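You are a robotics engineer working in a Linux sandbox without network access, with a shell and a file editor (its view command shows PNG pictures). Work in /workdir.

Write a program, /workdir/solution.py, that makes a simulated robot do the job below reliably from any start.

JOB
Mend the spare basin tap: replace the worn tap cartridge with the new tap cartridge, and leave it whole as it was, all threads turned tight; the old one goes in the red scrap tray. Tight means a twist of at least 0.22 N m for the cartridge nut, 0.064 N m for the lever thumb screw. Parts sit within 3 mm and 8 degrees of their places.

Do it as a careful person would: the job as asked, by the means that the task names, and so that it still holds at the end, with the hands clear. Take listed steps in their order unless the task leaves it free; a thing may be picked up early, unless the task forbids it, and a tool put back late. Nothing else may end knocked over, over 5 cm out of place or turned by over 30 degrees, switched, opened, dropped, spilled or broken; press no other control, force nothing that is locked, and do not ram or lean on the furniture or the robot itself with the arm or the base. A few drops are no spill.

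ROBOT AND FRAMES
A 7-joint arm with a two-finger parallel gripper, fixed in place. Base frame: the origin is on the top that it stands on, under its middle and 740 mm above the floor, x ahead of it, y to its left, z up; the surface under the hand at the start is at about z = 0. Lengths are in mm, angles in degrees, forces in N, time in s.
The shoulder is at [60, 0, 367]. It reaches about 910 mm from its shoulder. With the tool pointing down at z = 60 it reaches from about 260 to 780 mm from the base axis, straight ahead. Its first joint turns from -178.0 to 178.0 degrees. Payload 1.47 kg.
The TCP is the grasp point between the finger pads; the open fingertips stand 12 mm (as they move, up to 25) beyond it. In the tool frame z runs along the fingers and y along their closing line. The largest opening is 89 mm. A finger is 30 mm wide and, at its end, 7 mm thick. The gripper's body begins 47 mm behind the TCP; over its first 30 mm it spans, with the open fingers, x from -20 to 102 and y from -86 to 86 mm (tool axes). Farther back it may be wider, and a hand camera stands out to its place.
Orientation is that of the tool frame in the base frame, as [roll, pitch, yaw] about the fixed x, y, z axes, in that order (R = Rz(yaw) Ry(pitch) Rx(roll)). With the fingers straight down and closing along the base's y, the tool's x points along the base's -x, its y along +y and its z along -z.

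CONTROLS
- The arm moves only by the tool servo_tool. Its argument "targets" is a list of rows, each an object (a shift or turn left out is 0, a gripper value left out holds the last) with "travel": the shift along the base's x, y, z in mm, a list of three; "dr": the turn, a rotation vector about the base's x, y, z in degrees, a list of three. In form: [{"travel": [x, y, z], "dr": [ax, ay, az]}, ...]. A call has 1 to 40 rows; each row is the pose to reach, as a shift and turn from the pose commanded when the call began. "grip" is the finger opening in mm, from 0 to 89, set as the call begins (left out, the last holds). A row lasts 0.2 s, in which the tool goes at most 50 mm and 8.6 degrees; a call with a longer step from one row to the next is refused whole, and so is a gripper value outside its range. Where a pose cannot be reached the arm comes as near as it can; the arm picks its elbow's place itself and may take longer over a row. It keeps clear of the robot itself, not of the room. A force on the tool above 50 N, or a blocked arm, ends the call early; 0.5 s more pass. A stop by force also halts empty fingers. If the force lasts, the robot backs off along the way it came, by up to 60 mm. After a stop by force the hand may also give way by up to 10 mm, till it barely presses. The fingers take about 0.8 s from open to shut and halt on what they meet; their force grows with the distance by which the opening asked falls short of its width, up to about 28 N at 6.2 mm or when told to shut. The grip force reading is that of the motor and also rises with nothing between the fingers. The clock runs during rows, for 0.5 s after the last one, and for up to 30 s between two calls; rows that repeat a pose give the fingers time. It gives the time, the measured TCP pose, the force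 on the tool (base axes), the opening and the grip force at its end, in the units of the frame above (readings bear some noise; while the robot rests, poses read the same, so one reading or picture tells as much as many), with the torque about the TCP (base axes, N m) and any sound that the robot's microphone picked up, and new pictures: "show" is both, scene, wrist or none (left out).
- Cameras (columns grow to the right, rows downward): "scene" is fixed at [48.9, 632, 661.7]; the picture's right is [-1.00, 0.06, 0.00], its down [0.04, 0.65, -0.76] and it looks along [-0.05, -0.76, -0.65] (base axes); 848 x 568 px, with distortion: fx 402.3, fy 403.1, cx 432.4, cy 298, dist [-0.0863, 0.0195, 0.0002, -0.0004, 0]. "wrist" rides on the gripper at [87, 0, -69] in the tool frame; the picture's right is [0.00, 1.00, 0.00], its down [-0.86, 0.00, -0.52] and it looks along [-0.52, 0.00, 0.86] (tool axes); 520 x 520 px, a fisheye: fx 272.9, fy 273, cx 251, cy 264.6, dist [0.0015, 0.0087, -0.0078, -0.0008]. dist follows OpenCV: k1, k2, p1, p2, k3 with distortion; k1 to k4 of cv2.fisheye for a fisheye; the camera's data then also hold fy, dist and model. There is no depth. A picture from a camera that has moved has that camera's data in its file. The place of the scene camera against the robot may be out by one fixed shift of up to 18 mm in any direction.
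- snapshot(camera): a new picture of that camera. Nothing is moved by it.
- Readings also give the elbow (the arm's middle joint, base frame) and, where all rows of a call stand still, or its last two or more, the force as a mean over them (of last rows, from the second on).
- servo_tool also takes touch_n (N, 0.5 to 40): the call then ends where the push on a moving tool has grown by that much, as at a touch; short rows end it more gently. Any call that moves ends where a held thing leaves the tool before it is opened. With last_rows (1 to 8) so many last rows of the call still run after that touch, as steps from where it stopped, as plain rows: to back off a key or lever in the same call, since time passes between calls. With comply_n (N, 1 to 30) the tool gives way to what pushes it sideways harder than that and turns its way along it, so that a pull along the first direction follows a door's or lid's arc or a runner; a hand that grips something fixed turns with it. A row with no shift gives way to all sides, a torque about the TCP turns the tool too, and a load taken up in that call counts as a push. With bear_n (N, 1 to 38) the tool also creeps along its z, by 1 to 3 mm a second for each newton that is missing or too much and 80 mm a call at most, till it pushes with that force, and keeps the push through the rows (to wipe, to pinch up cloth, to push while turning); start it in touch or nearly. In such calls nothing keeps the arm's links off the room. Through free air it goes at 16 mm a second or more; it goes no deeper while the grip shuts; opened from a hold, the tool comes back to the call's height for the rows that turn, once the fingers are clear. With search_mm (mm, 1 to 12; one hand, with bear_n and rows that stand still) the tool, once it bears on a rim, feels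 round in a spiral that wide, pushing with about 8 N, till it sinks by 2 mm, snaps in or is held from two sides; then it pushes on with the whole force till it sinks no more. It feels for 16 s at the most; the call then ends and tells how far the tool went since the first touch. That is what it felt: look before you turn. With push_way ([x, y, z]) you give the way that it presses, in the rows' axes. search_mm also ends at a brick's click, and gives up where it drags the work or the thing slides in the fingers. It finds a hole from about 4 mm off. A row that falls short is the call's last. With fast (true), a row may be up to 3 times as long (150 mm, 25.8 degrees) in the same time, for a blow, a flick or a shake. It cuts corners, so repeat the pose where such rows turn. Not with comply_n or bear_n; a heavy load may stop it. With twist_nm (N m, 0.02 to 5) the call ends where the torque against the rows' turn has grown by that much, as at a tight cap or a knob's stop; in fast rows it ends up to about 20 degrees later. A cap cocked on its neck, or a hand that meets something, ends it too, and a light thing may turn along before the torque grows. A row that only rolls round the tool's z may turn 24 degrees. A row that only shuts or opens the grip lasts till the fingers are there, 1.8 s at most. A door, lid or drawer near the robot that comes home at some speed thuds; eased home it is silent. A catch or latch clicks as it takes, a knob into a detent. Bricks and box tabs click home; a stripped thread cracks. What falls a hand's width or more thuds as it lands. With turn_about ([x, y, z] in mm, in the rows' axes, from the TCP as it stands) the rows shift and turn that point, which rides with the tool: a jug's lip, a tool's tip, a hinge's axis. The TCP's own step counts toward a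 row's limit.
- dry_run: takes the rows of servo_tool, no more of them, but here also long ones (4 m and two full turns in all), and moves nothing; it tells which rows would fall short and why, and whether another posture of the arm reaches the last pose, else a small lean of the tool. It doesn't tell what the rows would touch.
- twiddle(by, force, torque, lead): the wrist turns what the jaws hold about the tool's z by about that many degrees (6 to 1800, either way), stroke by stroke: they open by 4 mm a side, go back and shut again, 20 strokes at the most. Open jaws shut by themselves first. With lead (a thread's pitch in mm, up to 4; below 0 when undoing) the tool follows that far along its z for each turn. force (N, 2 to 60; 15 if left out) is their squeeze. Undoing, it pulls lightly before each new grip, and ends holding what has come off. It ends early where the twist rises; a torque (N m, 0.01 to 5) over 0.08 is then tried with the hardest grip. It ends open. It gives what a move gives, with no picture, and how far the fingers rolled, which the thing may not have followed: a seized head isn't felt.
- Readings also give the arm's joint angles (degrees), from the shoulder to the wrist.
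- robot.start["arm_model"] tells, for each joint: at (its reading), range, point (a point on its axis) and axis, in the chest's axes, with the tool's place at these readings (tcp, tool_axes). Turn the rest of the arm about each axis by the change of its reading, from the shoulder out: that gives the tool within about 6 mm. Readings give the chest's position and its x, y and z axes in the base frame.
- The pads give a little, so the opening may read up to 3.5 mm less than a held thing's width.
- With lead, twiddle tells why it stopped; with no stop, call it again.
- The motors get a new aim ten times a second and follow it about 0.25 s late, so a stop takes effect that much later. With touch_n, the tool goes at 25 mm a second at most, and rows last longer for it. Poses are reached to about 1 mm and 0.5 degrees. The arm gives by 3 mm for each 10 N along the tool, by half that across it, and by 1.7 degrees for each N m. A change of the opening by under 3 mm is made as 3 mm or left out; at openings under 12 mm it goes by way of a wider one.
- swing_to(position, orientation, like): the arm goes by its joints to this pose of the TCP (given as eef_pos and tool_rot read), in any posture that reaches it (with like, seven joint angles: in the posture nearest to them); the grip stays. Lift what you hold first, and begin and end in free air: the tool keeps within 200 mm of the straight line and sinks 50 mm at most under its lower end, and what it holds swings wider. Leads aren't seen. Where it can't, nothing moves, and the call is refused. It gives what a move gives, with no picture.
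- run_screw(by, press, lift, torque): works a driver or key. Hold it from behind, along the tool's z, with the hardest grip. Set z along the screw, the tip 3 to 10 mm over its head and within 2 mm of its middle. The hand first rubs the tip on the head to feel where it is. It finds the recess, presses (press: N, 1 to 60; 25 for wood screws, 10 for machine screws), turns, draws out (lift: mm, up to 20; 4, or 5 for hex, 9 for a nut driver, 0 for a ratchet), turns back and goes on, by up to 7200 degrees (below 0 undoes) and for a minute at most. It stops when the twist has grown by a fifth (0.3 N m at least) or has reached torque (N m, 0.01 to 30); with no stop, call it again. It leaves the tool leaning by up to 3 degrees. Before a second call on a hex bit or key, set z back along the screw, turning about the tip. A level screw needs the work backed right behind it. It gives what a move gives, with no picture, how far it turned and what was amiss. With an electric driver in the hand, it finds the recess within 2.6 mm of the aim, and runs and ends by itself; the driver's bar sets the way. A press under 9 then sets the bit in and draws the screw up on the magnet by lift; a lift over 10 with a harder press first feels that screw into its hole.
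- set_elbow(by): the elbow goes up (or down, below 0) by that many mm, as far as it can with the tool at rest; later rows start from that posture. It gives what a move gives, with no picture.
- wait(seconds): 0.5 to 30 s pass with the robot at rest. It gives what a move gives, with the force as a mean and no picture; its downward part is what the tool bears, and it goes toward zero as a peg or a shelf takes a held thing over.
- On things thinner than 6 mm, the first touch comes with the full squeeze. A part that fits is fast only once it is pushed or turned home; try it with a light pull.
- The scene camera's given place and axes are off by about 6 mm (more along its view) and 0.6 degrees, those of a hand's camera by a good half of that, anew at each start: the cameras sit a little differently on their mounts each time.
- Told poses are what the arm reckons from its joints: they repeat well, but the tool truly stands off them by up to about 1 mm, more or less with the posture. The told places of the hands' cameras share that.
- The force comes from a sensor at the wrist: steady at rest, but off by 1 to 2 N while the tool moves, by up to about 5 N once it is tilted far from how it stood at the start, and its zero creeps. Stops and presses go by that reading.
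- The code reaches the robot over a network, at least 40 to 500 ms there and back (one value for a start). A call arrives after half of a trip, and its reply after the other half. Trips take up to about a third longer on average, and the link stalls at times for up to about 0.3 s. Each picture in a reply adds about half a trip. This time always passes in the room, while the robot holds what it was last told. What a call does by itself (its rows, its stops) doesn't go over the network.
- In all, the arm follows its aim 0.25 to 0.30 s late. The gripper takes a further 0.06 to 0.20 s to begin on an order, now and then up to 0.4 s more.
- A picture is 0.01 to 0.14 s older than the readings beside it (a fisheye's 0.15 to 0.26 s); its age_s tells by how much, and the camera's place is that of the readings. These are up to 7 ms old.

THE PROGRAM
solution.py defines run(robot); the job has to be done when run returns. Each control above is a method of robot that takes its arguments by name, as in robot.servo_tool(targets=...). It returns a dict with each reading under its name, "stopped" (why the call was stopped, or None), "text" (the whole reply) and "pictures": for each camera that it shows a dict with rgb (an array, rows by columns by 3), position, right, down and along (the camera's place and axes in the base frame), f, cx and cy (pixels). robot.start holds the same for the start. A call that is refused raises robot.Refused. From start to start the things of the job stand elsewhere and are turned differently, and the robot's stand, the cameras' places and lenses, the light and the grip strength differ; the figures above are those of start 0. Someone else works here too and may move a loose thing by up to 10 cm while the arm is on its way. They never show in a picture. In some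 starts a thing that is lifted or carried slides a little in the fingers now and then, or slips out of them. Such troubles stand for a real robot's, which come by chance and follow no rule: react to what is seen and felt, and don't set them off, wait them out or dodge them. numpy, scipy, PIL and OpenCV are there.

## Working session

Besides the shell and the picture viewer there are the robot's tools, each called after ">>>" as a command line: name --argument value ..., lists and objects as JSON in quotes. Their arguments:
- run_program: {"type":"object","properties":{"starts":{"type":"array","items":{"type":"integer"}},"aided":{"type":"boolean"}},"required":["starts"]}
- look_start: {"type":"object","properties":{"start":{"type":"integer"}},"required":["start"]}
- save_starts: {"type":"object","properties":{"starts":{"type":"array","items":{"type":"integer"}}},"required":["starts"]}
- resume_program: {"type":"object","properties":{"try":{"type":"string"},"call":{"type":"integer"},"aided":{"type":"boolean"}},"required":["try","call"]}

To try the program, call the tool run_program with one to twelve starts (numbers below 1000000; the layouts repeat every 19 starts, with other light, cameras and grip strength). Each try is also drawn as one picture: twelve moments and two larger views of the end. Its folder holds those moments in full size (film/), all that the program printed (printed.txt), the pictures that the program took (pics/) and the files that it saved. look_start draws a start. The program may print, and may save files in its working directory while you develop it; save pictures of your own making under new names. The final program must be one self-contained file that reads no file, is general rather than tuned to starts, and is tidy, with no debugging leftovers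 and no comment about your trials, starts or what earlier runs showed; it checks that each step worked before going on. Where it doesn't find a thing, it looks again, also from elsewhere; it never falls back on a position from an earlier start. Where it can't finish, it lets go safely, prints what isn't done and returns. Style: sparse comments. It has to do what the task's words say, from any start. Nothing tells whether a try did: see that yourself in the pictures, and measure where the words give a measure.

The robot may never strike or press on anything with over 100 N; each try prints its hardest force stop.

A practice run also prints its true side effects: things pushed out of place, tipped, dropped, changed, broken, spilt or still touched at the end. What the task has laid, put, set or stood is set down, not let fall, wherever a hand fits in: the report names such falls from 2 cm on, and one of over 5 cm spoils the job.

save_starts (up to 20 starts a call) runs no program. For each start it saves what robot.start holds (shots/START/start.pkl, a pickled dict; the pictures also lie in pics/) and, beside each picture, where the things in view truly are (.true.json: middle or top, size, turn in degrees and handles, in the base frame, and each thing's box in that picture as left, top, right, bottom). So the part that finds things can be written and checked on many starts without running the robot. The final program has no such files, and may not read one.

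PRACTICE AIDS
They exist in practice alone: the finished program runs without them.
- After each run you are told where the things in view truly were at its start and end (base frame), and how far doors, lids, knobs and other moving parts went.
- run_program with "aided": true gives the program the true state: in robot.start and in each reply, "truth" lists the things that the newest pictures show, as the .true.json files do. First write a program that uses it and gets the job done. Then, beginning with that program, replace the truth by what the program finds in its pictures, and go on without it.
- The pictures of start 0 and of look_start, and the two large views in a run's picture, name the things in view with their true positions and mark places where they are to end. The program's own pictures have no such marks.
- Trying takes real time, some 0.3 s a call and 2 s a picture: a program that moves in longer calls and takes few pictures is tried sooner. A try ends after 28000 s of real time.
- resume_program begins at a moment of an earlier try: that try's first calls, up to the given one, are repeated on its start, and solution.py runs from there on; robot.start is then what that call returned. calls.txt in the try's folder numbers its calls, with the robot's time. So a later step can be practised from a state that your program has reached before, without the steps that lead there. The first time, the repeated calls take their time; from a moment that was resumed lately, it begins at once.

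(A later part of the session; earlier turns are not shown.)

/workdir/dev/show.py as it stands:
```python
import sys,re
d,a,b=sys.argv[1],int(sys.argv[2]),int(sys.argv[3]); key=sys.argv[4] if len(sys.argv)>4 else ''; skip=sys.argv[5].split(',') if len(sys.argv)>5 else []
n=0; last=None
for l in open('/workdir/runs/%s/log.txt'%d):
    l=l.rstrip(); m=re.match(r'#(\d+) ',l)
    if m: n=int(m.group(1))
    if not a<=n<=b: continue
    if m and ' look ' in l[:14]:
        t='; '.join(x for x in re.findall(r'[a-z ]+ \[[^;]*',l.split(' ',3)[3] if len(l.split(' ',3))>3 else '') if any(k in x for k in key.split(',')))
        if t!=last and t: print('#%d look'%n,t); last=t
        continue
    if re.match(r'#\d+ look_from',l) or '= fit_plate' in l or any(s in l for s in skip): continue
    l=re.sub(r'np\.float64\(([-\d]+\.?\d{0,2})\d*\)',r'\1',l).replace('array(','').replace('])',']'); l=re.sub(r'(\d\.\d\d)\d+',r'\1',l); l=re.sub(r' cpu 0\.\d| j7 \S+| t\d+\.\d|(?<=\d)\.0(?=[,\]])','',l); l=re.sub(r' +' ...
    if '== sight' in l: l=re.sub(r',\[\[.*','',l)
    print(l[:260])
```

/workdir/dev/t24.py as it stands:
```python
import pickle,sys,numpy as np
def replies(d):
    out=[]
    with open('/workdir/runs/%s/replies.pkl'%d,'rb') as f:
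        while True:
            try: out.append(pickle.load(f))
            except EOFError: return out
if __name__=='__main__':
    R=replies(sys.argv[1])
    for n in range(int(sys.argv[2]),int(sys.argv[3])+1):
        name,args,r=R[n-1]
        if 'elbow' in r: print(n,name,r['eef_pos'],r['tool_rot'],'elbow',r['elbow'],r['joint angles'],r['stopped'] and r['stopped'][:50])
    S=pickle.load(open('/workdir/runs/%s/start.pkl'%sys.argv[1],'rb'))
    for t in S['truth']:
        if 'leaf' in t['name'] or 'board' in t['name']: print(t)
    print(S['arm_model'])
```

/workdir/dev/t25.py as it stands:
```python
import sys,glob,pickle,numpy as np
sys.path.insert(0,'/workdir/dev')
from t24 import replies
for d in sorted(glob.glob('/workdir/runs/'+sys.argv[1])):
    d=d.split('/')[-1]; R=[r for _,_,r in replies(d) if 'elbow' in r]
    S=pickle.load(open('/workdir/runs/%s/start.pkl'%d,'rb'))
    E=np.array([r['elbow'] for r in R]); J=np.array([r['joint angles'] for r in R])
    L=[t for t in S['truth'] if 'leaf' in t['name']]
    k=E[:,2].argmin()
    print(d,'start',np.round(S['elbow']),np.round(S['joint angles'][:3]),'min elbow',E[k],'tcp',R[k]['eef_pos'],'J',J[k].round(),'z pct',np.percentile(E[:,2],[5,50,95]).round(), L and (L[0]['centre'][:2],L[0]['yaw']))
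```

>>> run_program --starts '[86,87,88,89,90,91,92,93,94,95,96,97]' --aided true

```text
start 86: the program ran to its end; ended at 1431 s after 640 calls; force stops 0; side effects: none; picture: runs/023_start86/film.png
truly, at the start (base frame, mm): new tap cartridge middle [593.0, 220.0, 45.0], turned -90.0 degrees; tap dome middle [605.0, 11.0, 127.0], turned 135.0 degrees; tap lever middle [628.0, 34.0, 162.0], turned 135.0 degrees; lever thumb screw middle [605.0, 11.0, 172.0], turned 135.0 degrees; red scrap tray inside top [353.0, 212.0, 16.0], turned 135.0 degrees; tap leaflet middle [337.0, -182.0, 133.0], turned 142.0 degrees
truly, at the end (base frame, mm): tap dome middle [604.0, 11.0, 127.0], turned -70.0 degrees; tap lever middle [627.0, 34.0, 162.0], turned 136.0 degrees; lever thumb screw middle [604.0, 11.0, 172.0], turned 25.0 degrees; worn tap cartridge middle [356.0, 215.0, 27.0], turned 134.0 degrees; red scrap tray inside top [353.0, 212.0, 16.0], turned 135.0 degrees; spare basin tap middle [631.0, 38.0, 66.0], turned 135.0 degrees; tap repair board middle [615.0, 22.0, 6.0], turned 135.0 degrees; tap leaflet middle [337.0, -182.0, 133.0], turned 142.0 degrees; red scrap tray middle [353.0, 212.0, 23.0], turned 135.0 degrees
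DROP dome call 108
TROUBLE remove ['dome', 0] it slipped out of the fingers call 110
DROP worn cartridge call 190
TROUBLE remove ['worn cartridge', 0] it slipped out of the fingers call 192
DROP worn cartridge call 216
TROUBLE remove ['worn cartridge', 1] it slipped out of the fingers call 218
DROP thumb screw call 547
TROUBLE fit ['thumb screw', 0] it slipped out of the fingers call 549
The tap is mended.

start 87: the program ran to its end; ended at 1406 s after 692 calls; force stops 0; side effects: none; picture: runs/023_start87/film.png
truly, at the start (base frame, mm): new tap cartridge middle [519.0, 144.0, 45.0], turned 44.0 degrees; tap dome middle [675.0, 11.0, 127.0], turned 135.0 degrees; tap lever middle [698.0, 34.0, 162.0], turned 135.0 degrees; lever thumb screw middle [675.0, 11.0, 172.0], turned 135.0 degrees; red scrap tray inside top [424.0, 212.0, 16.0], turned 135.0 degrees; tap leaflet middle [496.0, -214.0, 133.0], turned 129.0 degrees
truly, at the end (base frame, mm): tap dome middle [676.0, 10.0, 127.0], turned 134.0 degrees; tap lever middle [699.0, 33.0, 162.0], turned 133.0 degrees; lever thumb screw middle [676.0, 10.0, 172.0], turned 19.0 degrees; worn tap cartridge middle [430.0, 216.0, 49.0], turned 135.0 degrees; red scrap tray inside top [424.0, 212.0, 16.0], turned 135.0 degrees; spare basin tap middle [703.0, 37.0, 66.0], turned 135.0 degrees; tap repair board middle [686.0, 21.0, 6.0], turned 135.0 degrees; tap leaflet middle [496.0, -214.0, 133.0], turned 129.0 degrees; red scrap tray middle [424.0, 212.0, 23.0], turned 135.0 degrees
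DROP new cartridge call 201
TROUBLE fit ['new cartridge', 0] it slipped out of the fingers call 203
DROP new cartridge call 250
TROUBLE fit ['new cartridge', 1] it slipped out of the fingers call 252
DROP cartridge nut call 369
TROUBLE fit ['cartridge nut', 0] it slipped out of the fingers call 371
TROUBLE fit ['thumb screw', 0] the fingers meet something call 524
The tap is mended.

start 88: the program ran to its end; ended at 1705 s after 736 calls; force stops 0; side effects: none; picture: runs/023_start88/film.png
truly, at the start (base frame, mm): new tap cartridge middle [353.0, 474.0, 45.0], turned -102.0 degrees; tap dome middle [520.0, 485.0, 127.0], turned 180.0 degrees; tap lever middle [520.0, 518.0, 162.0], turned 180.0 degrees; lever thumb screw middle [520.0, 485.0, 172.0], turned 180.0 degrees; red scrap tray inside top [249.0, 530.0, 16.0], turned 145.0 degrees
truly, at the end (base frame, mm): tap dome middle [521.0, 485.0, 127.0], turned -13.0 degrees; tap lever middle [520.0, 518.0, 162.0], turned -179.0 degrees; lever thumb screw middle [521.0, 485.0, 172.0], turned -55.0 degrees; worn tap cartridge middle [247.0, 540.0, 49.0], turned -180.0 degrees; red scrap tray inside top [247.0, 534.0, 16.0], turned 143.0 degrees; spare basin tap middle [521.0, 523.0, 66.0], turned -180.0 degrees; tap repair board middle [520.0, 500.0, 6.0], turned -180.0 degrees; tap leaflet middle [494.0, 166.0, 133.0], turned 164.0 degrees; red scrap tray middle [247.0, 534.0, 23.0], turned 143.0 degrees
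DROP thumb screw call 75
TROUBLE remove ['thumb screw', 0] it slipped out of the fingers call 77
DROP dome call 126
TROUBLE remove ['dome', 0] it slipped out of the fingers call 128
DROP dome call 361
TROUBLE fit ['dome', 0] it slipped out of the fingers call 363
DROP lever call 536
TROUBLE fit ['lever', 0] it does not go on call 581
The tap is mended.

start 89: the program ran to its end; ended at 827 s after 364 calls; force stops 0; side effects: wt worn was dropped, not set down; picture: runs/023_start89/film.png
truly, at the start (base frame, mm): new tap cartridge middle [537.0, 181.0, 45.0], turned 180.0 degrees; tap dome middle [640.0, 46.0, 127.0], turned 135.0 degrees; tap lever middle [663.0, 69.0, 162.0], turned 135.0 degrees; lever thumb screw middle [640.0, 46.0, 172.0], turned 135.0 degrees; red scrap tray inside top [389.0, 248.0, 16.0], turned 135.0 degrees; tap leaflet middle [403.0, -167.0, 133.0], turned 126.0 degrees; spare basin tap middle [667.0, 73.0, 66.0], turned 135.0 degrees
truly, at the end (base frame, mm): tap dome middle [640.0, 46.0, 127.0], turned 135.0 degrees; tap lever middle [663.0, 68.0, 162.0], turned 134.0 degrees; lever thumb screw middle [640.0, 46.0, 172.0], turned 80.0 degrees; worn tap cartridge middle [392.0, 250.0, 49.0], turned 135.0 degrees; red scrap tray inside top [389.0, 247.0, 16.0], turned 135.0 degrees; spare basin tap middle [667.0, 73.0, 66.0], turned 135.0 degrees; tap repair board middle [651.0, 57.0, 6.0], turned 135.0 degrees; tap leaflet middle [403.0, -167.0, 133.0], turned 126.0 degrees; red scrap tray middle [389.0, 247.0, 23.0], turned 135.0 degrees
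DROP worn cartridge call 172
TROUBLE remove ['worn cartridge', 0] it slipped out of the fingers call 174
The tap is mended.

start 90: the program ran to its end; ended at 1115 s after 518 calls; force stops 0; side effects: none; picture: runs/023_start90/film.png
truly, at the start (base frame, mm): new tap cartridge middle [545.0, 50.0, 45.0], turned 72.0 degrees; tap dome middle [605.0, -60.0, 127.0], turned 135.0 degrees; tap lever middle [628.0, -37.0, 162.0], turned 135.0 degrees; lever thumb screw middle [605.0, -60.0, 172.0], turned 135.0 degrees; red scrap tray inside top [353.0, 142.0, 16.0], turned 135.0 degrees; red scrap tray middle [353.0, 142.0, 23.0], turned 135.0 degrees
truly, at the end (base frame, mm): tap dome middle [604.0, -60.0, 127.0], turned -36.0 degrees; tap lever middle [627.0, -37.0, 162.0], turned 135.0 degrees; lever thumb screw middle [604.0, -60.0, 172.0], turned 89.0 degrees; worn tap cartridge middle [345.0, 133.0, 49.0], turned 47.0 degrees; red scrap tray inside top [353.0, 141.0, 16.0], turned 135.0 degrees; spare basin tap middle [631.0, -33.0, 66.0], turned 135.0 degrees; tap repair board middle [615.0, -49.0, 6.0], turned 135.0 degrees; tap leaflet middle [383.0, -278.0, 133.0], turned 138.0 degrees; red scrap tray middle [353.0, 141.0, 23.0], turned 135.0 degrees
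DROP worn cartridge call 165
TROUBLE remove ['worn cartridge', 0] it slipped out of the fingers call 167
DROP dome call 302
TROUBLE fit ['dome', 0] it slipped out of the fingers call 304
DROP dome call 369
TROUBLE fit ['dome', 1] it slipped out of the fingers call 371
The tap is mended.

start 91: the program ran to its end; ended at 1317 s after 533 calls; force stops 0; side effects: none; picture: runs/023_start91/film.png
truly, at the start (base frame, mm): new tap cartridge middle [479.0, 125.0, 45.0], turned -3.0 degrees; tap dome middle [534.0, 11.0, 127.0], turned 135.0 degrees; tap lever middle [557.0, 34.0, 162.0], turned 135.0 degrees; lever thumb screw middle [534.0, 11.0, 172.0], turned 135.0 degrees; red scrap tray inside top [283.0, 212.0, 16.0], turned 135.0 degrees; spare basin tap middle [561.0, 38.0, 66.0], turned 135.0 degrees; tap repair board middle [544.0, 21.0, 6.0], turned 135.0 degrees; red scrap tray middle [283.0, 212.0, 23.0], turned 135.0 degrees; tap leaflet middle [357.0, -263.0, 133.0], turned 127.0 degrees
truly, at the end (base frame, mm): tap dome middle [533.0, 11.0, 127.0], turned -100.0 degrees; tap lever middle [557.0, 34.0, 162.0], turned 135.0 degrees; lever thumb screw middle [533.0, 11.0, 172.0], turned 84.0 degrees; worn tap cartridge middle [307.0, 194.0, 27.0], turned -45.0 degrees; red scrap tray inside top [282.0, 212.0, 16.0], turned 135.0 degrees; spare basin tap middle [560.0, 38.0, 66.0], turned 135.0 degrees; tap repair board middle [544.0, 22.0, 6.0], turned 135.0 degrees; tap leaflet middle [357.0, -263.0, 133.0], turned 127.0 degrees; red scrap tray middle [282.0, 212.0, 23.0], turned 135.0 degrees
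DROP lever call 93
TROUBLE remove ['lever', 0] it slipped out of the fingers call 95
DROP dome call 127
TROUBLE remove ['dome', 0] it slipped out of the fingers call 129
DROP dome call 153
TROUBLE remove ['dome', 1] it slipped out of the fingers call 155
DROP worn cartridge call 316
TROUBLE remove ['worn cartridge', 0] it slipped out of the fingers call 318
The tap is mended.

start 92: the program ran to its end; ended at 788 s after 371 calls; force stops 0; side effects: none; picture: runs/023_start92/film.png
truly, at the start (base frame, mm): new tap cartridge middle [565.0, 334.0, 45.0], turned -112.0 degrees; tap dome middle [605.0, 82.0, 127.0], turned 135.0 degrees; tap lever middle [628.0, 105.0, 162.0], turned 135.0 degrees; lever thumb screw middle [605.0, 82.0, 172.0], turned 135.0 degrees; red scrap tray inside top [353.0, 283.0, 16.0], turned 135.0 degrees; tap leaflet middle [386.0, -148.0, 133.0], turned 153.0 degrees; spare basin tap middle [632.0, 109.0, 66.0], turned 135.0 degrees; tap repair board middle [615.0, 92.0, 6.0], turned 135.0 degrees
truly, at the end (base frame, mm): tap dome middle [604.0, 82.0, 127.0], turned 129.0 degrees; tap lever middle [627.0, 104.0, 162.0], turned 134.0 degrees; lever thumb screw middle [604.0, 82.0, 172.0], turned 65.0 degrees; worn tap cartridge middle [358.0, 283.0, 49.0], turned 136.0 degrees; red scrap tray inside top [353.0, 283.0, 16.0], turned 135.0 degrees; spare basin tap middle [631.0, 109.0, 66.0], turned 135.0 degrees; tap repair board middle [615.0, 92.0, 6.0], turned 135.0 degrees; tap leaflet middle [386.0, -148.0, 133.0], turned 153.0 degrees; red scrap tray middle [353.0, 283.0, 23.0], turned 135.0 degrees
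DROP dome call 106
TROUBLE remove ['dome', 0] it slipped out of the fingers call 108
The tap is mended.

start 93: the program ran to its end; ended at 1340 s after 556 calls; force stops 0; side effects: wt worn was dropped, not set down; picture: runs/023_start93/film.png
truly, at the start (base frame, mm): new tap cartridge middle [523.0, 148.0, 45.0], turned 73.0 degrees; tap dome middle [640.0, -24.0, 127.0], turned 135.0 degrees; tap lever middle [663.0, -1.0, 162.0], turned 135.0 degrees; lever thumb screw middle [640.0, -24.0, 172.0], turned 135.0 degrees; red scrap tray inside top [389.0, 177.0, 16.0], turned 135.0 degrees; red scrap tray middle [389.0, 177.0, 23.0], turned 135.0 degrees; spare basin tap middle [667.0, 2.0, 66.0], turned 135.0 degrees
truly, at the end (base frame, mm): tap dome middle [640.0, -24.0, 127.0], turned 135.0 degrees; tap lever middle [664.0, -2.0, 162.0], turned 133.0 degrees; lever thumb screw middle [640.0, -24.0, 172.0], turned -12.0 degrees; worn tap cartridge middle [396.0, 178.0, 49.0], turned 163.0 degrees; red scrap tray inside top [389.0, 177.0, 16.0], turned 135.0 degrees; spare basin tap middle [667.0, 3.0, 66.0], turned 135.0 degrees; tap repair board middle [651.0, -14.0, 6.0], turned 135.0 degrees; tap leaflet middle [400.0, -260.0, 133.0], turned 119.0 degrees; red scrap tray middle [389.0, 177.0, 23.0], turned 135.0 degrees
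DROP thumb screw call 78
TROUBLE remove ['thumb screw', 0] it slipped out of the fingers call 80
DROP dome call 155
TROUBLE remove ['dome', 0] it slipped out of the fingers call 157
DROP worn cartridge call 247
TROUBLE remove ['worn cartridge', 0] it slipped out of the fingers call 249
DROP lever call 407
TROUBLE fit ['lever', 0] it slipped out of the fingers call 409
The tap is mended.

start 94: the program ran to its end; ended at 1127 s after 469 calls; force stops 0; side effects: none; picture: runs/023_start94/film.png
truly, at the start (base frame, mm): new tap cartridge middle [383.0, 490.0, 45.0], turned 142.0 degrees; tap dome middle [520.0, 485.0, 127.0], turned 180.0 degrees; tap lever middle [520.0, 518.0, 162.0], turned 180.0 degrees; lever thumb screw middle [520.0, 485.0, 172.0], turned 180.0 degrees; red scrap tray inside top [200.0, 450.0, 16.0], turned 180.0 degrees; tap leaflet middle [482.0, 179.0, 133.0], turned 177.0 degrees
truly, at the end (base frame, mm): tap dome middle [520.0, 485.0, 127.0], turned -179.0 degrees; tap lever middle [520.0, 517.0, 162.0], turned 180.0 degrees; lever thumb screw middle [520.0, 485.0, 172.0], turned 129.0 degrees; worn tap cartridge middle [202.0, 454.0, 49.0], turned -180.0 degrees; red scrap tray inside top [200.0, 450.0, 16.0], turned 180.0 degrees; spare basin tap middle [520.0, 523.0, 66.0], turned 180.0 degrees; tap repair board middle [520.0, 500.0, 6.0], turned 180.0 degrees; tap leaflet middle [482.0, 179.0, 133.0], turned 177.0 degrees; red scrap tray middle [200.0, 450.0, 23.0], turned 180.0 degrees
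DROP thumb screw call 70
TROUBLE remove ['thumb screw', 0] it slipped out of the fingers call 72
DROP cartridge nut call 213
TROUBLE remove ['cartridge nut', 0] it slipped out of the fingers call 215
DROP worn cartridge call 247
TROUBLE remove ['worn cartridge', 0] it slipped out of the fingers call 249
DROP worn cartridge call 272
TROUBLE remove ['worn cartridge', 1] it slipped out of the fingers call 274
The tap is mended.

start 95: the program ran to its end; ended at 2536 s after 688 calls; force stops 0; side effects: none; picture: runs/023_start95/film.png
truly, at the start (base frame, mm): new tap cartridge middle [566.0, 101.0, 45.0], turned -155.0 degrees; tap dome middle [640.0, -25.0, 127.0], turned 135.0 degrees; tap lever middle [663.0, -2.0, 162.0], turned 135.0 degrees; lever thumb screw middle [640.0, -25.0, 172.0], turned 135.0 degrees; red scrap tray inside top [489.0, 223.0, 16.0], turned -38.0 degrees; red scrap tray middle [489.0, 223.0, 23.0], turned -38.0 degrees
truly, at the end (base frame, mm): new tap cartridge middle [641.0, -23.0, 127.0], turned 135.0 degrees; tap dome middle [640.0, -25.0, 127.0], turned 106.0 degrees; tap lever middle [659.0, -9.0, 135.0], turned 136.0 degrees; lever thumb screw middle [613.0, 149.0, 22.0], turned 83.0 degrees; worn tap cartridge middle [493.0, 226.0, 49.0], turned 135.0 degrees; red scrap tray inside top [489.0, 224.0, 16.0], turned -38.0 degrees; spare basin tap middle [667.0, 2.0, 66.0], turned 135.0 degrees; tap repair board middle [650.0, -14.0, 6.0], turned 135.0 degrees; red scrap tray middle [489.0, 224.0, 23.0], turned -38.0 degrees; tap leaflet middle [438.0, -221.0, 133.0], turned 138.0 degrees
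TROUBLE remove ['dome', 0] it slipped out of the fingers call 100
DROP dome call 273
TROUBLE fit ['dome', 0] it slipped out of the fingers call 275
DROP dome call 298
TROUBLE fit ['dome', 1] it slipped out of the fingers call 300
DROP lever call 394
TROUBLE fit ['lever', 0] it slipped out of the fingers call 396
TROUBLE fit ['lever', 1] it is not in sight call 455
TROUBLE fit ['lever', 2] it is not in sight call 513
TROUBLE fit ['lever', 3] it is not in sight call 571
TROUBLE fit ['lever', 4] it is not in sight call 629
TROUBLE fit ['lever', 5] it is not in sight call 687
Not done: fit the lever (it is not in sight); fit the thumb screw

start 96: the program ran to its end; ended at 1581 s after 547 calls; force stops 0; side effects: none; picture: runs/023_start96/film.png
truly, at the start (base frame, mm): new tap cartridge middle [484.0, 140.0, 45.0], turned 67.0 degrees; tap dome middle [605.0, 82.0, 127.0], turned 135.0 degrees; tap lever middle [628.0, 105.0, 162.0], turned 135.0 degrees; lever thumb screw middle [605.0, 82.0, 172.0], turned 135.0 degrees; red scrap tray inside top [444.0, 300.0, 16.0], turned -93.0 degrees; tap leaflet middle [351.0, -171.0, 133.0], turned 147.0 degrees; spare basin tap middle [632.0, 109.0, 66.0], turned 135.0 degrees
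truly, at the end (base frame, mm): tap dome middle [604.0, 82.0, 127.0], turned 124.0 degrees; tap lever middle [628.0, 105.0, 162.0], turned 134.0 degrees; lever thumb screw middle [604.0, 82.0, 172.0], turned -171.0 degrees; worn tap cartridge middle [447.0, 303.0, 49.0], turned 135.0 degrees; red scrap tray inside top [444.0, 300.0, 16.0], turned -93.0 degrees; spare basin tap middle [631.0, 109.0, 66.0], turned 135.0 degrees; tap repair board middle [615.0, 92.0, 6.0], turned 135.0 degrees; red scrap tray middle [444.0, 300.0, 23.0], turned -93.0 degrees; tap leaflet middle [351.0, -171.0, 133.0], turned 147.0 degrees
DROP lever call 92
TROUBLE remove ['lever', 0] it slipped out of the fingers call 94
DROP lever call 115
TROUBLE remove ['lever', 1] it slipped out of the fingers call 117
DROP lever call 330
TROUBLE fit ['lever', 0] it slipped out of the fingers call 332
DROP thumb screw call 491
TROUBLE fit ['thumb screw', 0] it slipped out of the fingers call 493
The tap is mended.

start 97: the program ran to its end; ended at 1912 s after 710 calls; force stops 0; side effects: none; picture: runs/023_start97/film.png
truly, at the start (base frame, mm): new tap cartridge middle [407.0, 231.0, 45.0], turned 54.0 degrees; tap dome middle [569.0, 117.0, 127.0], turned 135.0 degrees; tap lever middle [592.0, 140.0, 162.0], turned 135.0 degrees; lever thumb screw middle [569.0, 117.0, 172.0], turned 135.0 degrees; red scrap tray inside top [318.0, 318.0, 16.0], turned 135.0 degrees; spare basin tap middle [596.0, 144.0, 66.0], turned 135.0 degrees
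truly, at the end (base frame, mm): tap dome middle [569.0, 117.0, 127.0], turned 135.0 degrees; tap lever middle [592.0, 140.0, 162.0], turned 136.0 degrees; lever thumb screw middle [569.0, 117.0, 172.0], turned -95.0 degrees; worn tap cartridge middle [322.0, 321.0, 49.0], turned 135.0 degrees; red scrap tray inside top [318.0, 318.0, 16.0], turned 135.0 degrees; spare basin tap middle [596.0, 144.0, 66.0], turned 135.0 degrees; tap repair board middle [580.0, 127.0, 6.0], turned 135.0 degrees; red scrap tray middle [318.0, 318.0, 23.0], turned 135.0 degrees
DROP thumb screw call 72
TROUBLE remove ['thumb screw', 0] it slipped out of the fingers call 74
DROP lever call 154
TROUBLE remove ['lever', 0] it slipped out of the fingers call 156
DROP cartridge nut call 288
TROUBLE remove ['cartridge nut', 0] it slipped out of the fingers call 290
DROP cartridge nut call 385
TROUBLE fit ['cartridge nut', 0] it does not go on call 430
TROUBLE fit ['cartridge nut', 1] it slipped out of the fingers call 463
The tap is mended.
```

```bash
cd /workdir; grep -c "leant" runs/023*/log.txt | grep -v ":0"; grep -c "swing_to" runs/023*/log.txt | tr '\n' ' '; echo; grep -c "set_elbow" runs/023*/log.txt | sed 's/.*start//;s/.log.txt//' | tr '\n' ' '; echo; grep REFUSED runs/023*/log.txt | cut -c1-300; python3 dev/t25.py '023*' | cut -c1-220; python3 dev/show.py 023_start95 390 455 "lever,dome" "dry_run,find_plate" | cut -c1-200
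```

```text
runs/023_start86/log.txt:1 runs/023_start87/log.txt:0 runs/023_start88/log.txt:2 runs/023_start89/log.txt:1 runs/023_start90/log.txt:0 runs/023_start91/log.txt:1 runs/023_start92/log.txt:1 runs/023_start93/log.txt:1 runs/023_start94/log.txt:0 runs/023_start95/log.txt:0 runs/023_start96/log.txt:1 runs/023_start97/log.txt:2 
86:0 87:1 88:1 89:0 90:0 91:0 92:0 93:0 94:0 95:0 96:1 97:1 
023_start86 start [ 56.  11. 664.] [-46. -12.   6.] min elbow [313.9 -93.  491. ] tcp [672.4, -129.7, 38.7] J [-23.  55.  14.  85. -17.  42. -47.] z pct [544. 615. 656.] ([337.0, -182.0], 142.0)
023_start87 start [ 29.  50. 659.] [-42. -21.  18.] min elbow [223.1 249.1 380.8] tcp [522.1, 285.5, 38.2] J [ 59.  78. -14.  59. -34.  91. 140.] z pct [500. 573. 636.] ([496.0, -214.0], 129.0)
023_start88 start [ 62.  92. 650.] [86.  8.  6.] min elbow [208.9 241.8 456.1] tcp [518.2, 535.5, 220.8] J [ 66.  65. -44.  43.  40.  82. 111.] z pct [497. 530. 644.] []
023_start89 start [160. 179. 583.] [-106.  -47.   64.] min elbow [334.9 -35.9 473.9] tcp [702.1, -99.4, 38.1] J [ -7.  59.  -3.  76.   3.  45. -56.] z pct [533. 592. 653.] ([403.0, -167.0], 126.0)
023_start90 start [ 47.  -7. 664.] [ 39. -13.   3.] min elbow [ 313.9 -148.   414. ] tcp [695.3, -278.6, 40.9] J [ -34.   71.   20.   55.  -23.   57. -104.] z pct [546. 613. 646.] []
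023_start91 start [ 109. -183.  597.] [ 90. -43. -65.] min elbow [327.9  38.2 491.9] tcp [679.1, -43.9, 40.6] J [ 12.  56. -20.  86.  24.  43. -64.] z pct [547. 641. 658.] ([357.0, -263.0], 127.0)
023_start92 start [134. 191. 583.] [-98. -47.  63.] min elbow [327.1  33.1 495. ] tcp [568.1, 332.5, 80.7] J [  -1.   57.   43.   90.  -47.   52. -105.] z pct [546. 609. 637.] ([386.0, -148.0], 153.0)
023_start93 start [  88. -170.  610.] [ 85. -40. -57.] min elbow [332.2 -82.9 453.9] tcp [708.5, -164.1, 41.6] J [-18.  63.   6.  68.  -7.  49. -55.] z pct [553. 596. 651.] []
023_start94 start [ 47. -60. 658.] [ 59. -21. -22.] min elbow [135.  286.8 390.1] tcp [353.0, 554.8, 43.0] J [ 79.  76. -20.  46.  -4.  79. -48.] z pct [475. 523. 594.] ([482.0, 179.0], 177.0)
023_start95 start [ 29. -20. 662.] [ 43. -17.   8.] min elbow [341.  -54.1 449. ] tcp [712.3, -167.5, 41.8] J [-10.  64.  -8.  66.   9.  50. -64.] z pct [511. 595. 643.] []
023_start96 start [160. 176. 585.] [-106.  -46.   65.] min elbow [340.1 -14.9 467. ] tcp [719.7, -11.5, 44.8] J [ -4.  60.   4.  73.  -5.  47. -44.] z pct [538. 609. 633.] ([351.0, -171.0], 147.0)
023_start97 start [  52. -137.  631.] [ 73. -35. -38.] min elbow [327.9   6.  497. ] tcp [614.4, 77.7, 56.0] J [-0. 54.  8. 81.  1. 64. 21.] z pct [551. 623. 646.] []
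#390 clasp<lower_and_clasp<take {'grip': 0} p[488.7,47.6,38.7] r[-180,0.3,75.3] F[2.5,0.5,-0.1] M[-0.09,0.35,0] op41.9/27.8
#391 lift<take<fit {'touch_n': 14} p[488.3,47.6,59.3] r[-180,0.3,75.3] F[2.2,0.8,-0.9] M[-0.13,0.34,0] op41.9/27.7
#392 lift<take<fit p[487.5,47.7,219.4] r[-179.9,0.3,75.4] F[2.4,0.5,-1.1] M[-0.09,0.37,0.01] op41.9/28.2
 == take ['lever'] True
#393 travel<over_tap<lower_on p[639.7,-25.1,219.3] r[-179.9,-0.1,45.2] F[2.5,0.8,-0.9] M[-0.13,0.38,0] op41.9/27.1
#394 look  dome [640,-25,127] y106 t0;  lever [663,-1,207] y135 t2
 == over_tap [] ([639.57,-24.21,0. ],44.98)
DROP lever call 394
#395 lower_on<fit {'grip': 48.9} p[639.7,-24.9,200.7] r[-179.9,-0.1,44.7] F[2.4,0.9,0] M[-0.13,0.36,0.02] op48.5/0.1
#396 lower_on<fit {'grip': 0} p[643.4,-26.3,211.2] r[179.4,-0.6,44.7] F[3.2,-0.7,6.8] M[-0.05,0.43,0] op11.2/19.9
TROUBLE fit ['lever',0] it slipped out of the fingers call 396
#397 release<withdraw {'grip': 29.2} p[642.3,-23.8,210.1] r[-179.6,0.2,45.1] F[-0.9,1.8,14] M[0.19,0.46,0.05] op30.0/2.3
#398 withdraw p[639.6,-24.3,239.6] r[-179.5,0.9,45.1] F[2.5,1.1,0.2] M[-0.17,0.38,0.01] op28.7/0.0
#399 travel<over_tap<recover p[635.9,-22.5,209.8] r[-179.5,0.9,45.1] F[2.9,0.8,0.2] M[-0.12,0.43,0.01] op28.7/0.0
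#400 look  dome [640,-25,127] y106 t0;  lever [658,-7,135] y142 t90
 == over_tap [] ([639.65,-24.43,0. ],44.96)
#401 feel_top<recover<fit p[636.1,-22.5,227.3] r[-179.5,0.9,45.1] F[2.6,0.6,0.2] M[-0.09,0.4,0] op28.7/0.0
#402 feel_top<recover<fit {'grip': 20} p[636.3,-22.5,227.5] r[-179.5,0.9,45.1] F[2.7,0.3,0.3] M[-0.05,0.41,0] op20.1/0.1
#403 touch<feel_top<recover {'touch_n': 2.5} p[637,-22.7,209.6] r[-179.6,0.8,45.1] F[2.6,0.5,1] M[-0.1,0.34,0.01] op20.1/0.3 stopped in row 12: touch
 == feel_top ['lever'] 16.5
#404 recover<fit p[636,-22.6,219.3] r[-179.8,-0.2,45] F[2.6,0.9,0.1] M[-0.14,0.4,0.01] op20.1/0.1
#407 look  dome [640,-25,127] y106 t0;  lever [659,-8,135] y141 t90
 = fit_pose (5.6,'[643.58 -14.48 165.67] tilt 90 axis 51 x -39.5')
 = quality 0.04
 = fit_pose (5.7,'[643.49 -14.47 165.63] tilt 91 axis 53 x 143.2')
 = quality 0.04
 == inspect ['lever'] (0.04,'[643.49 -14.47 165.63] tilt 91 axis 53 x 143.2') cpu 40.0
 = fit_pose (-4.8,'[550.44 133.29 35.79] tilt 99 axis -135 x 135.4')
 = fit_pose (6.8,'[716.46 100.66 21.77] tilt 74 axis 48 x 132.5')
 = fit_pose (2,'[590.78 84.96 29.78] tilt 91 axis -46 x -136.1')
 = fit_pose (5.2,'[514.8 137.92 26.13] tilt 65 axis 130 x 45.7')
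 = fit_pose (4.2,'[684.79 134.08 23.52] tilt 70 axis 53 x 135.4')
 = fit_pose (6.3,'[716.92 99.18 24.75] tilt 74 axis 48 x 132.2')
 = fit_pose (2.3,'[617.19 100.18 27.61] tilt 102 axis -49 x -138.2')
 = fit_pose (3.6,'[813.38 6.5 28.48] tilt 76 axis 50 x 134.9')
 = fit_pose (8.8,'[700.24 127.88 28.04] tilt 93 axis 53 x 143.5')
 = quality 0.07
 = fit_pose (9.4,'[699.48 125.95 16.27] tilt 89 axis 50 x 140.2')
 = quality 0.06
 == inspect ['lever'] (0.06,'[699.48 125.95 32.92] tilt 89 axis 50 x 140.2') cpu 35.9
 = fit_pose (8.8,'[705.1 124.07 25.67] tilt 92 axis 54 x 144.0')
 = quality 0.07
 = fit_pose (8.9,'[703.06 126.21 27.2 ] tilt 93 axis 53 x 143.9')
 = quality 0.07
 == inspect ['lever'] (0.07,'[703.06 126.21 40.94] tilt 93 axis 53 x 143.9') cpu 37.4
 = fit_pose (13.2,'[480.95 154.96 30.2 ] tilt 90 axis 60 x 150.0')
 = quality 0.09
 = fit_pose (12,'[481.11 155.46 32.21] tilt 90 axis 59 x 149.5')
 = quality 0.09
 == inspect ['lever'] (0.09,'[480.95 154.96 40.15] tilt 90 axis 60 x 150.0') cpu 37.3
 = fit_pose (9.8,'[718.11 158.38 27.15] tilt 93 axis -140 x 129.2')
 = quality 0.07
 = fit_pose (8.9,'[667.22 158.83 15.31] tilt 89 axis 51 x 140.6')
 = quality 0.07
 == inspect ['lever'] (0.07,'[718.11 158.38 43.49] tilt 93 axis -140 x 129.2') cpu 37.9
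 = fit_pose (4.3,'[678.83 26.51 102.17] tilt 91 axis -40 x -130.7')
 = quality 0.03
 = fit_pose (12.9,'[651.79 -7.28 34.05] tilt 88 axis -31 x 58.8')
 = quality 0.09
 == inspect ['lever'] (0.09,'[651.79 -7.28 42.99] tilt 88 axis -31 x 58.8') cpu 42.8
TROUBLE fit ['lever',1] it is not in sight call 455
```

```bash
cd /workdir && python3 dev/show.py 023_start89 160 200 "worn" "dry_run,find_plate,fit_pose,quality" | cut -c1-200; echo; python3 dev/show.py 023_start87 510 560 "screw" "dry_run,find_plate,fit_pose,quality" | cut -c1-200
```

```text
#160 travel<over_tap<take_off p[539.8,263.8,220.1] r[-180,0,45.1] F[-0.5,-0.2,-0.8] M[0.01,-0.07,0] op59.3/0.1
#161 travel<over_tap<take_off {'grip': 28.0} p[640,44.8,220] r[-179.9,0.1,45] F[-0.2,-0.3,-0.6] M[0.04,-0.03,0] op28.5/0.1
#162 look  worn c [641,47,128] y135 t0
 == over_tap [] ([640.09,44.89,0. ],45.22)
#163 travel<take_off<remove p[639.9,44.9,219.9] r[-180,0.1,45.1] F[-0.1,-0.3,-0.5] M[0.04,-0.01,0.01] op28.5/0.1
#164 lower_and_clasp<take_off<remove p[640.2,45,208.7] r[-180,0.1,45.1] F[-0.4,-0.5,-0.6] M[0.06,-0.07,0] op28.5/0.1
#165 touch<lower_and_clasp<take_off {'touch_n': 4} p[639.5,45,163.5] r[-180,0.1,45.1] F[-0.4,-0.3,-0.3] M[0.04,-0.07,0.01] op28.5/0.1
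#166 clasp<lower_and_clasp<take_off {'grip': 0} p[639.7,44.9,163.8] r[-180,0.1,45.1] F[-0.3,-0.3,-0.3] M[0.05,-0.06,0.01] op10.1/27.7
#167 lift<take_off<remove {'touch_n': 14} p[640.5,44.5,184.2] r[-180,0.1,45.1] F[-0.4,-0.3,-1] M[0.05,-0.06,0] op10.1/27.6
#168 lift<take_off<remove p[639.8,44.8,219.7] r[-180,0.1,45.1] F[-0.1,-0.6,-0.9] M[0.09,-0.02,0.01] op10.1/28.4
#170 look  worn c [395,245,184] y135 t0
#172 look  worn c [392,250,183] y135 t0
 == over_tray [] Slab(middle=[390.65,247.86,0. ],yaw=135.99,half=(55,45.0))
DROP worn cartridge call 172
#173 travel<scrap<remove {'grip': 17.1} p[390.9,248.2,219.4] r[-179.9,0.1,45.1] F[-0.3,-0.4,-0.4] M[0.05,-0.05,0.01] op16.8/0.1 ['heard: thud']
#174 travel<scrap<remove {'grip': 0} p[390.9,248.2,219.4] r[-179.9,0.1,45.1] F[-0.2,-0.4,-0.4] M[0.06,-0.04,0] op0.0/22.7
TROUBLE remove ['worn cartridge',0] it slipped out of the fingers call 174
#175 withdraw p[390.8,248.2,250.2] r[-180,-0.1,45.1] F[-0.3,-0.5,-0.6] M[0.08,-0.04,-0.01] op0.0/22.2
#176 travel<over_tap<recover p[639.5,44.3,220] r[-180,0,45.1] F[-0.5,-0.4,-0.5] M[0.06,-0.07,0.01] op0.0/22.8
#177 look  worn c [392,250,49] y135 t0
 == over_tap [] ([640.11,44.96,0. ],45.22)
#178 feel_top<recover<remove p[639.4,44.6,220.1] r[-180,0,45.1] F[-0.4,-0.4,-0.5] M[0.06,-0.07,0] op0.0/22.6
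#179 feel_top<recover<remove {'grip': 15} p[640.1,44.7,203.2] r[-180,0,45.1] F[-0.5,-0.4,-0.5] M[0.05,-0.08,0] op14.8/0.0
#180 touch<feel_top<recover {'touch_n': 2.5} p[639.8,45,155.4] r[-180,0,45.1] F[-0.4,-0.3,-0.3] M[0.04,-0.07,0.01] op14.8/0.1
 == feel_top ['worn cartridge'] -inf
#181 recover<remove p[639.4,45,165.2] r[-180,0,45.1] F[-0.3,-0.3,-0.6] M[0.05,-0.04,0] op14.8/0.0
 == inspect ['worn cartridge'] (0.16,'[389.24 248.15 16. ] tilt 0 axis 0 x 89.5') cpu 4.9

#511 look  screw [663,149,23] y118 t90
 == inspect ['thumb screw'] (0.21,'[654.87 143.99 22.8 ] tilt 90 axis 29 x 26.6') cpu 1.1
 == search ['thumb screw'] [654.87 143.99 22.8 ] tilt 90 axis 29 x 26.6 cpu 5.0
#516 pick<recover<fit p[664.5,152.3,258.7] r[-180,0,132.7] F[-0.2,-0.4,0.2] M[0.06,-0.07,0.03] op88.7/0.0
 == grips ['thumb screw'] [Grip(place=[670.98,153.08,41.8 ],yaw=209.44,lean=0,lean_after=60,width=21.6,spare=10),Grip(place=[672.72,154.07,40.8 ],yaw=209.44,lean=-5,lean_after=55,width=21.6,spare=10),
#518 travel<pick<recover {'grip': 31.6} p[670.9,153.6,259.8] r[-179.8,0,29.5] F[-0.2,-0.7,0.2] M[0.1,-0.05,0.02] op31.6/0.0
#519 touch<grope<pick {'touch_n': 4} p[671.3,152.6,201.7] r[-179.8,0,29.4] F[0.4,-0.6,0.7] M[0.09,0.03,0.03] op31.6/0.1
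#520 touch<grope<pick {'touch_n': 4} p[671.6,153.6,144.8] r[-179.8,0,29.4] F[0.1,-0.5,0] M[0.08,-0.01,0.03] op31.6/0.0
#521 touch<grope<pick {'touch_n': 4} p[671.3,153.5,86.8] r[-179.8,0,29.4] F[0,-0.8,0.1] M[0.11,-0.02,0.03] op31.6/0.0
#522 lower_and_clasp<pick<recover p[671.1,153.6,86.8] r[-179.8,0,29.4] F[0.2,-0.7,0.2] M[0.1,-0.01,0.03] op31.6/0.1
#523 touch<lower_and_clasp<pick {'touch_n': 4} p[671.1,152.8,53] r[-179.9,0,29.4] F[-0.2,0,0.8] M[-0.02,0,0.03] op31.6/0.0 stopped in row 9: touch
#524 lower_and_clasp<pick<recover p[670.7,153.9,54] r[-179.8,0,29.4] F[-0.2,-0.3,0.1] M[0.04,-0.06,0.03] op31.6/0.0
TROUBLE fit ['thumb screw',0] the fingers meet something call 524
#525 withdraw p[671.3,153.1,250] r[-179.8,0,29.4] F[-0.2,-0.9,0.1] M[0.14,-0.06,0.02] op31.6/0.1
 == inspect ['thumb screw'] (0.21,'[655.06 144.15 22.8 ] tilt 90 axis 29 x 26.6') cpu 1.1
 == search ['thumb screw'] [655.06 144.15 22.8 ] tilt 90 axis 29 x 26.6 cpu 7.0
#542 pick<recover<fit p[664.2,152.3,259.9] r[179.8,0.2,133] F[-0.4,-0.6,0] M[0.09,-0.07,0.03] op88.3/0.1
 == grips ['thumb screw'] [Grip(place=[663.78,149.06,38.8 ],yaw=299.40,lean=0,lean_after=0,width=19.50,spare=18.0),Grip(place=[662.79,150.8 ,39.8 ],yaw=299.40,lean=-5,lean_after=-5,width=19.50,spare=1
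#544 travel<pick<recover {'grip': 37.50} p[663.8,149.5,260.3] r[179.8,0.2,119.4] F[0.2,-0.6,0.1] M[0.1,0,0.02] op38.1/0.1
#545 touch<grope<pick {'touch_n': 4} p[663.7,149.5,201.3] r[179.8,0.2,119.4] F[-0.3,-0.5,0.5] M[0.08,-0.08,0.04] op38.1/0.0
#546 touch<grope<pick {'touch_n': 4} p[664.1,149.8,142.2] r[179.8,0.2,119.5] F[-0.3,-0.6,0.5] M[0.1,-0.08,0.03] op38.1/0.1
#547 touch<grope<pick {'touch_n': 4} p[663.8,149.6,84.1] r[179.8,0.2,119.4] F[-0.3,-0.5,0.3] M[0.08,-0.07,0.03] op38.1/0.1
#548 lower_and_clasp<pick<recover p[663.8,149.8,84.1] r[179.8,0.2,119.5] F[0,-0.7,0.7] M[0.12,-0.04,0.03] op38.1/0.1
#549 touch<lower_and_clasp<pick {'touch_n': 4} p[664,149.6,39.3] r[179.8,0.2,119.5] F[-0.2,-0.6,0.6] M[0.09,-0.06,0.03] op38.1/0.1
#550 clasp<lower_and_clasp<pick {'grip': 0} p[664,149.5,39.2] r[179.8,0.2,119.5] F[-0.2,-0.3,0.8] M[0.04,-0.07,0.04] op19.5/28.0
#551 lift<pick<recover {'touch_n': 14} p[664.3,149.1,58.8] r[179.8,0.2,119.4] F[0.2,-0.5,0.4] M[0.07,-0.01,0.03] op19.5/27.5
#552 lift<pick<recover p[663.4,149.3,220.4] r[179.8,0.2,119.5] F[0.2,-0.6,0.1] M[0.09,-0.01,0.03] op19.5/28.7
#553 park<recover<fit p[664,149.2,279.6] r[179.8,0.2,119.5] F[-0.1,-0.9,0] M[0.13,-0.04,0.03] op19.5/28.0
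 == free_places ['thumb screw'] [([571.95,111.7 ,38.8 ],224.81),([544.41,68.79,38.8 ],194.81)]
#555 travel<park<recover p[572.3,111.5,280.1] r[-180,-0.1,45] F[0,-0.9,0] M[0.13,-0.04,0.02] op19.5/28.0
#556 touch<grope<put_down {'touch_n': 4} p[572.3,112.3,219.6] r[-180,-0.1,45.1] F[-0.3,-1.3,0.1] M[0.19,-0.08,0.03] op19.5/27.8
#557 touch<grope<put_down {'touch_n': 4} p[572.1,112.2,159.7] r[-180,-0.1,45.1] F[0.1,-0.9,0.3] M[0.14,-0.02,0.03] op19.2/28.0
#558 touch<grope<put_down {'touch_n': 4} p[572,112.5,99.4] r[-180,-0.1,45.1] F[0,-1.2,0.2] M[0.18,-0.03,0.03] op19.2/27.3
#559 touch<put_down<park {'touch_n': 3} p[572,112.1,55] r[-180,-0.1,45.1] F[0.2,-0.9,0.3] M[0.13,0,0.03] op19.2/27.6
#560 touch<put_down<park {'touch_n': 2} p[572.4,111.6,39.1] r[-180,-0.1,45.1] F[0,-0.9,0.9] M[0.11,0.01,0.03] op19.2/28.6 stopped in row 9: touch
```

```bash
cd /workdir && python3 dev/pv.py a95.png 023_start95 405 407 409 >/dev/null 2>&1; ls runs/023_start95/v40*.pkl runs/023_start95/v45*.pkl; cat dev/pv.py; grep -h "travel<over_tap" runs/019*/log.txt runs/023*/log.txt | sed 's/.* p\[[^,]*,[^,]*, \([0-9.]*\)\].*/\1/' | awk '{printf "%d\n",$1+0.5}' | sort -n | uniq -c
```

```text
runs/023_start95/v400.pkl
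runs/023_start95/v407.pkl
runs/023_start95/v409.pkl
runs/023_start95/v451.pkl
runs/023_start95/v453.pkl
runs/023_start95/v455.pkl
runs/023_start95/v458.pkl
import sys,pickle,cv2,numpy as np
out,d=sys.argv[1:3]; ims=[np.asarray(pickle.load(open('/workdir/runs/%s/v%03d.pkl'%(d,int(n)),'rb'))['pic']['rgb'],np.uint8) for n in sys.argv[3:]]
while len(ims)%3: ims.append(ims[0]*0)
cv2.imwrite('/workdir/pics/'+out,np.vstack([np.hstack(ims[i:i+3]) for i in range(0,len(ims),3)])[...,::-1])
      1 210
      3 218
    159 219
    302 220
     26 221
      2 229
      2 240
      1 249
      1 250
      2 259
      2 269
```

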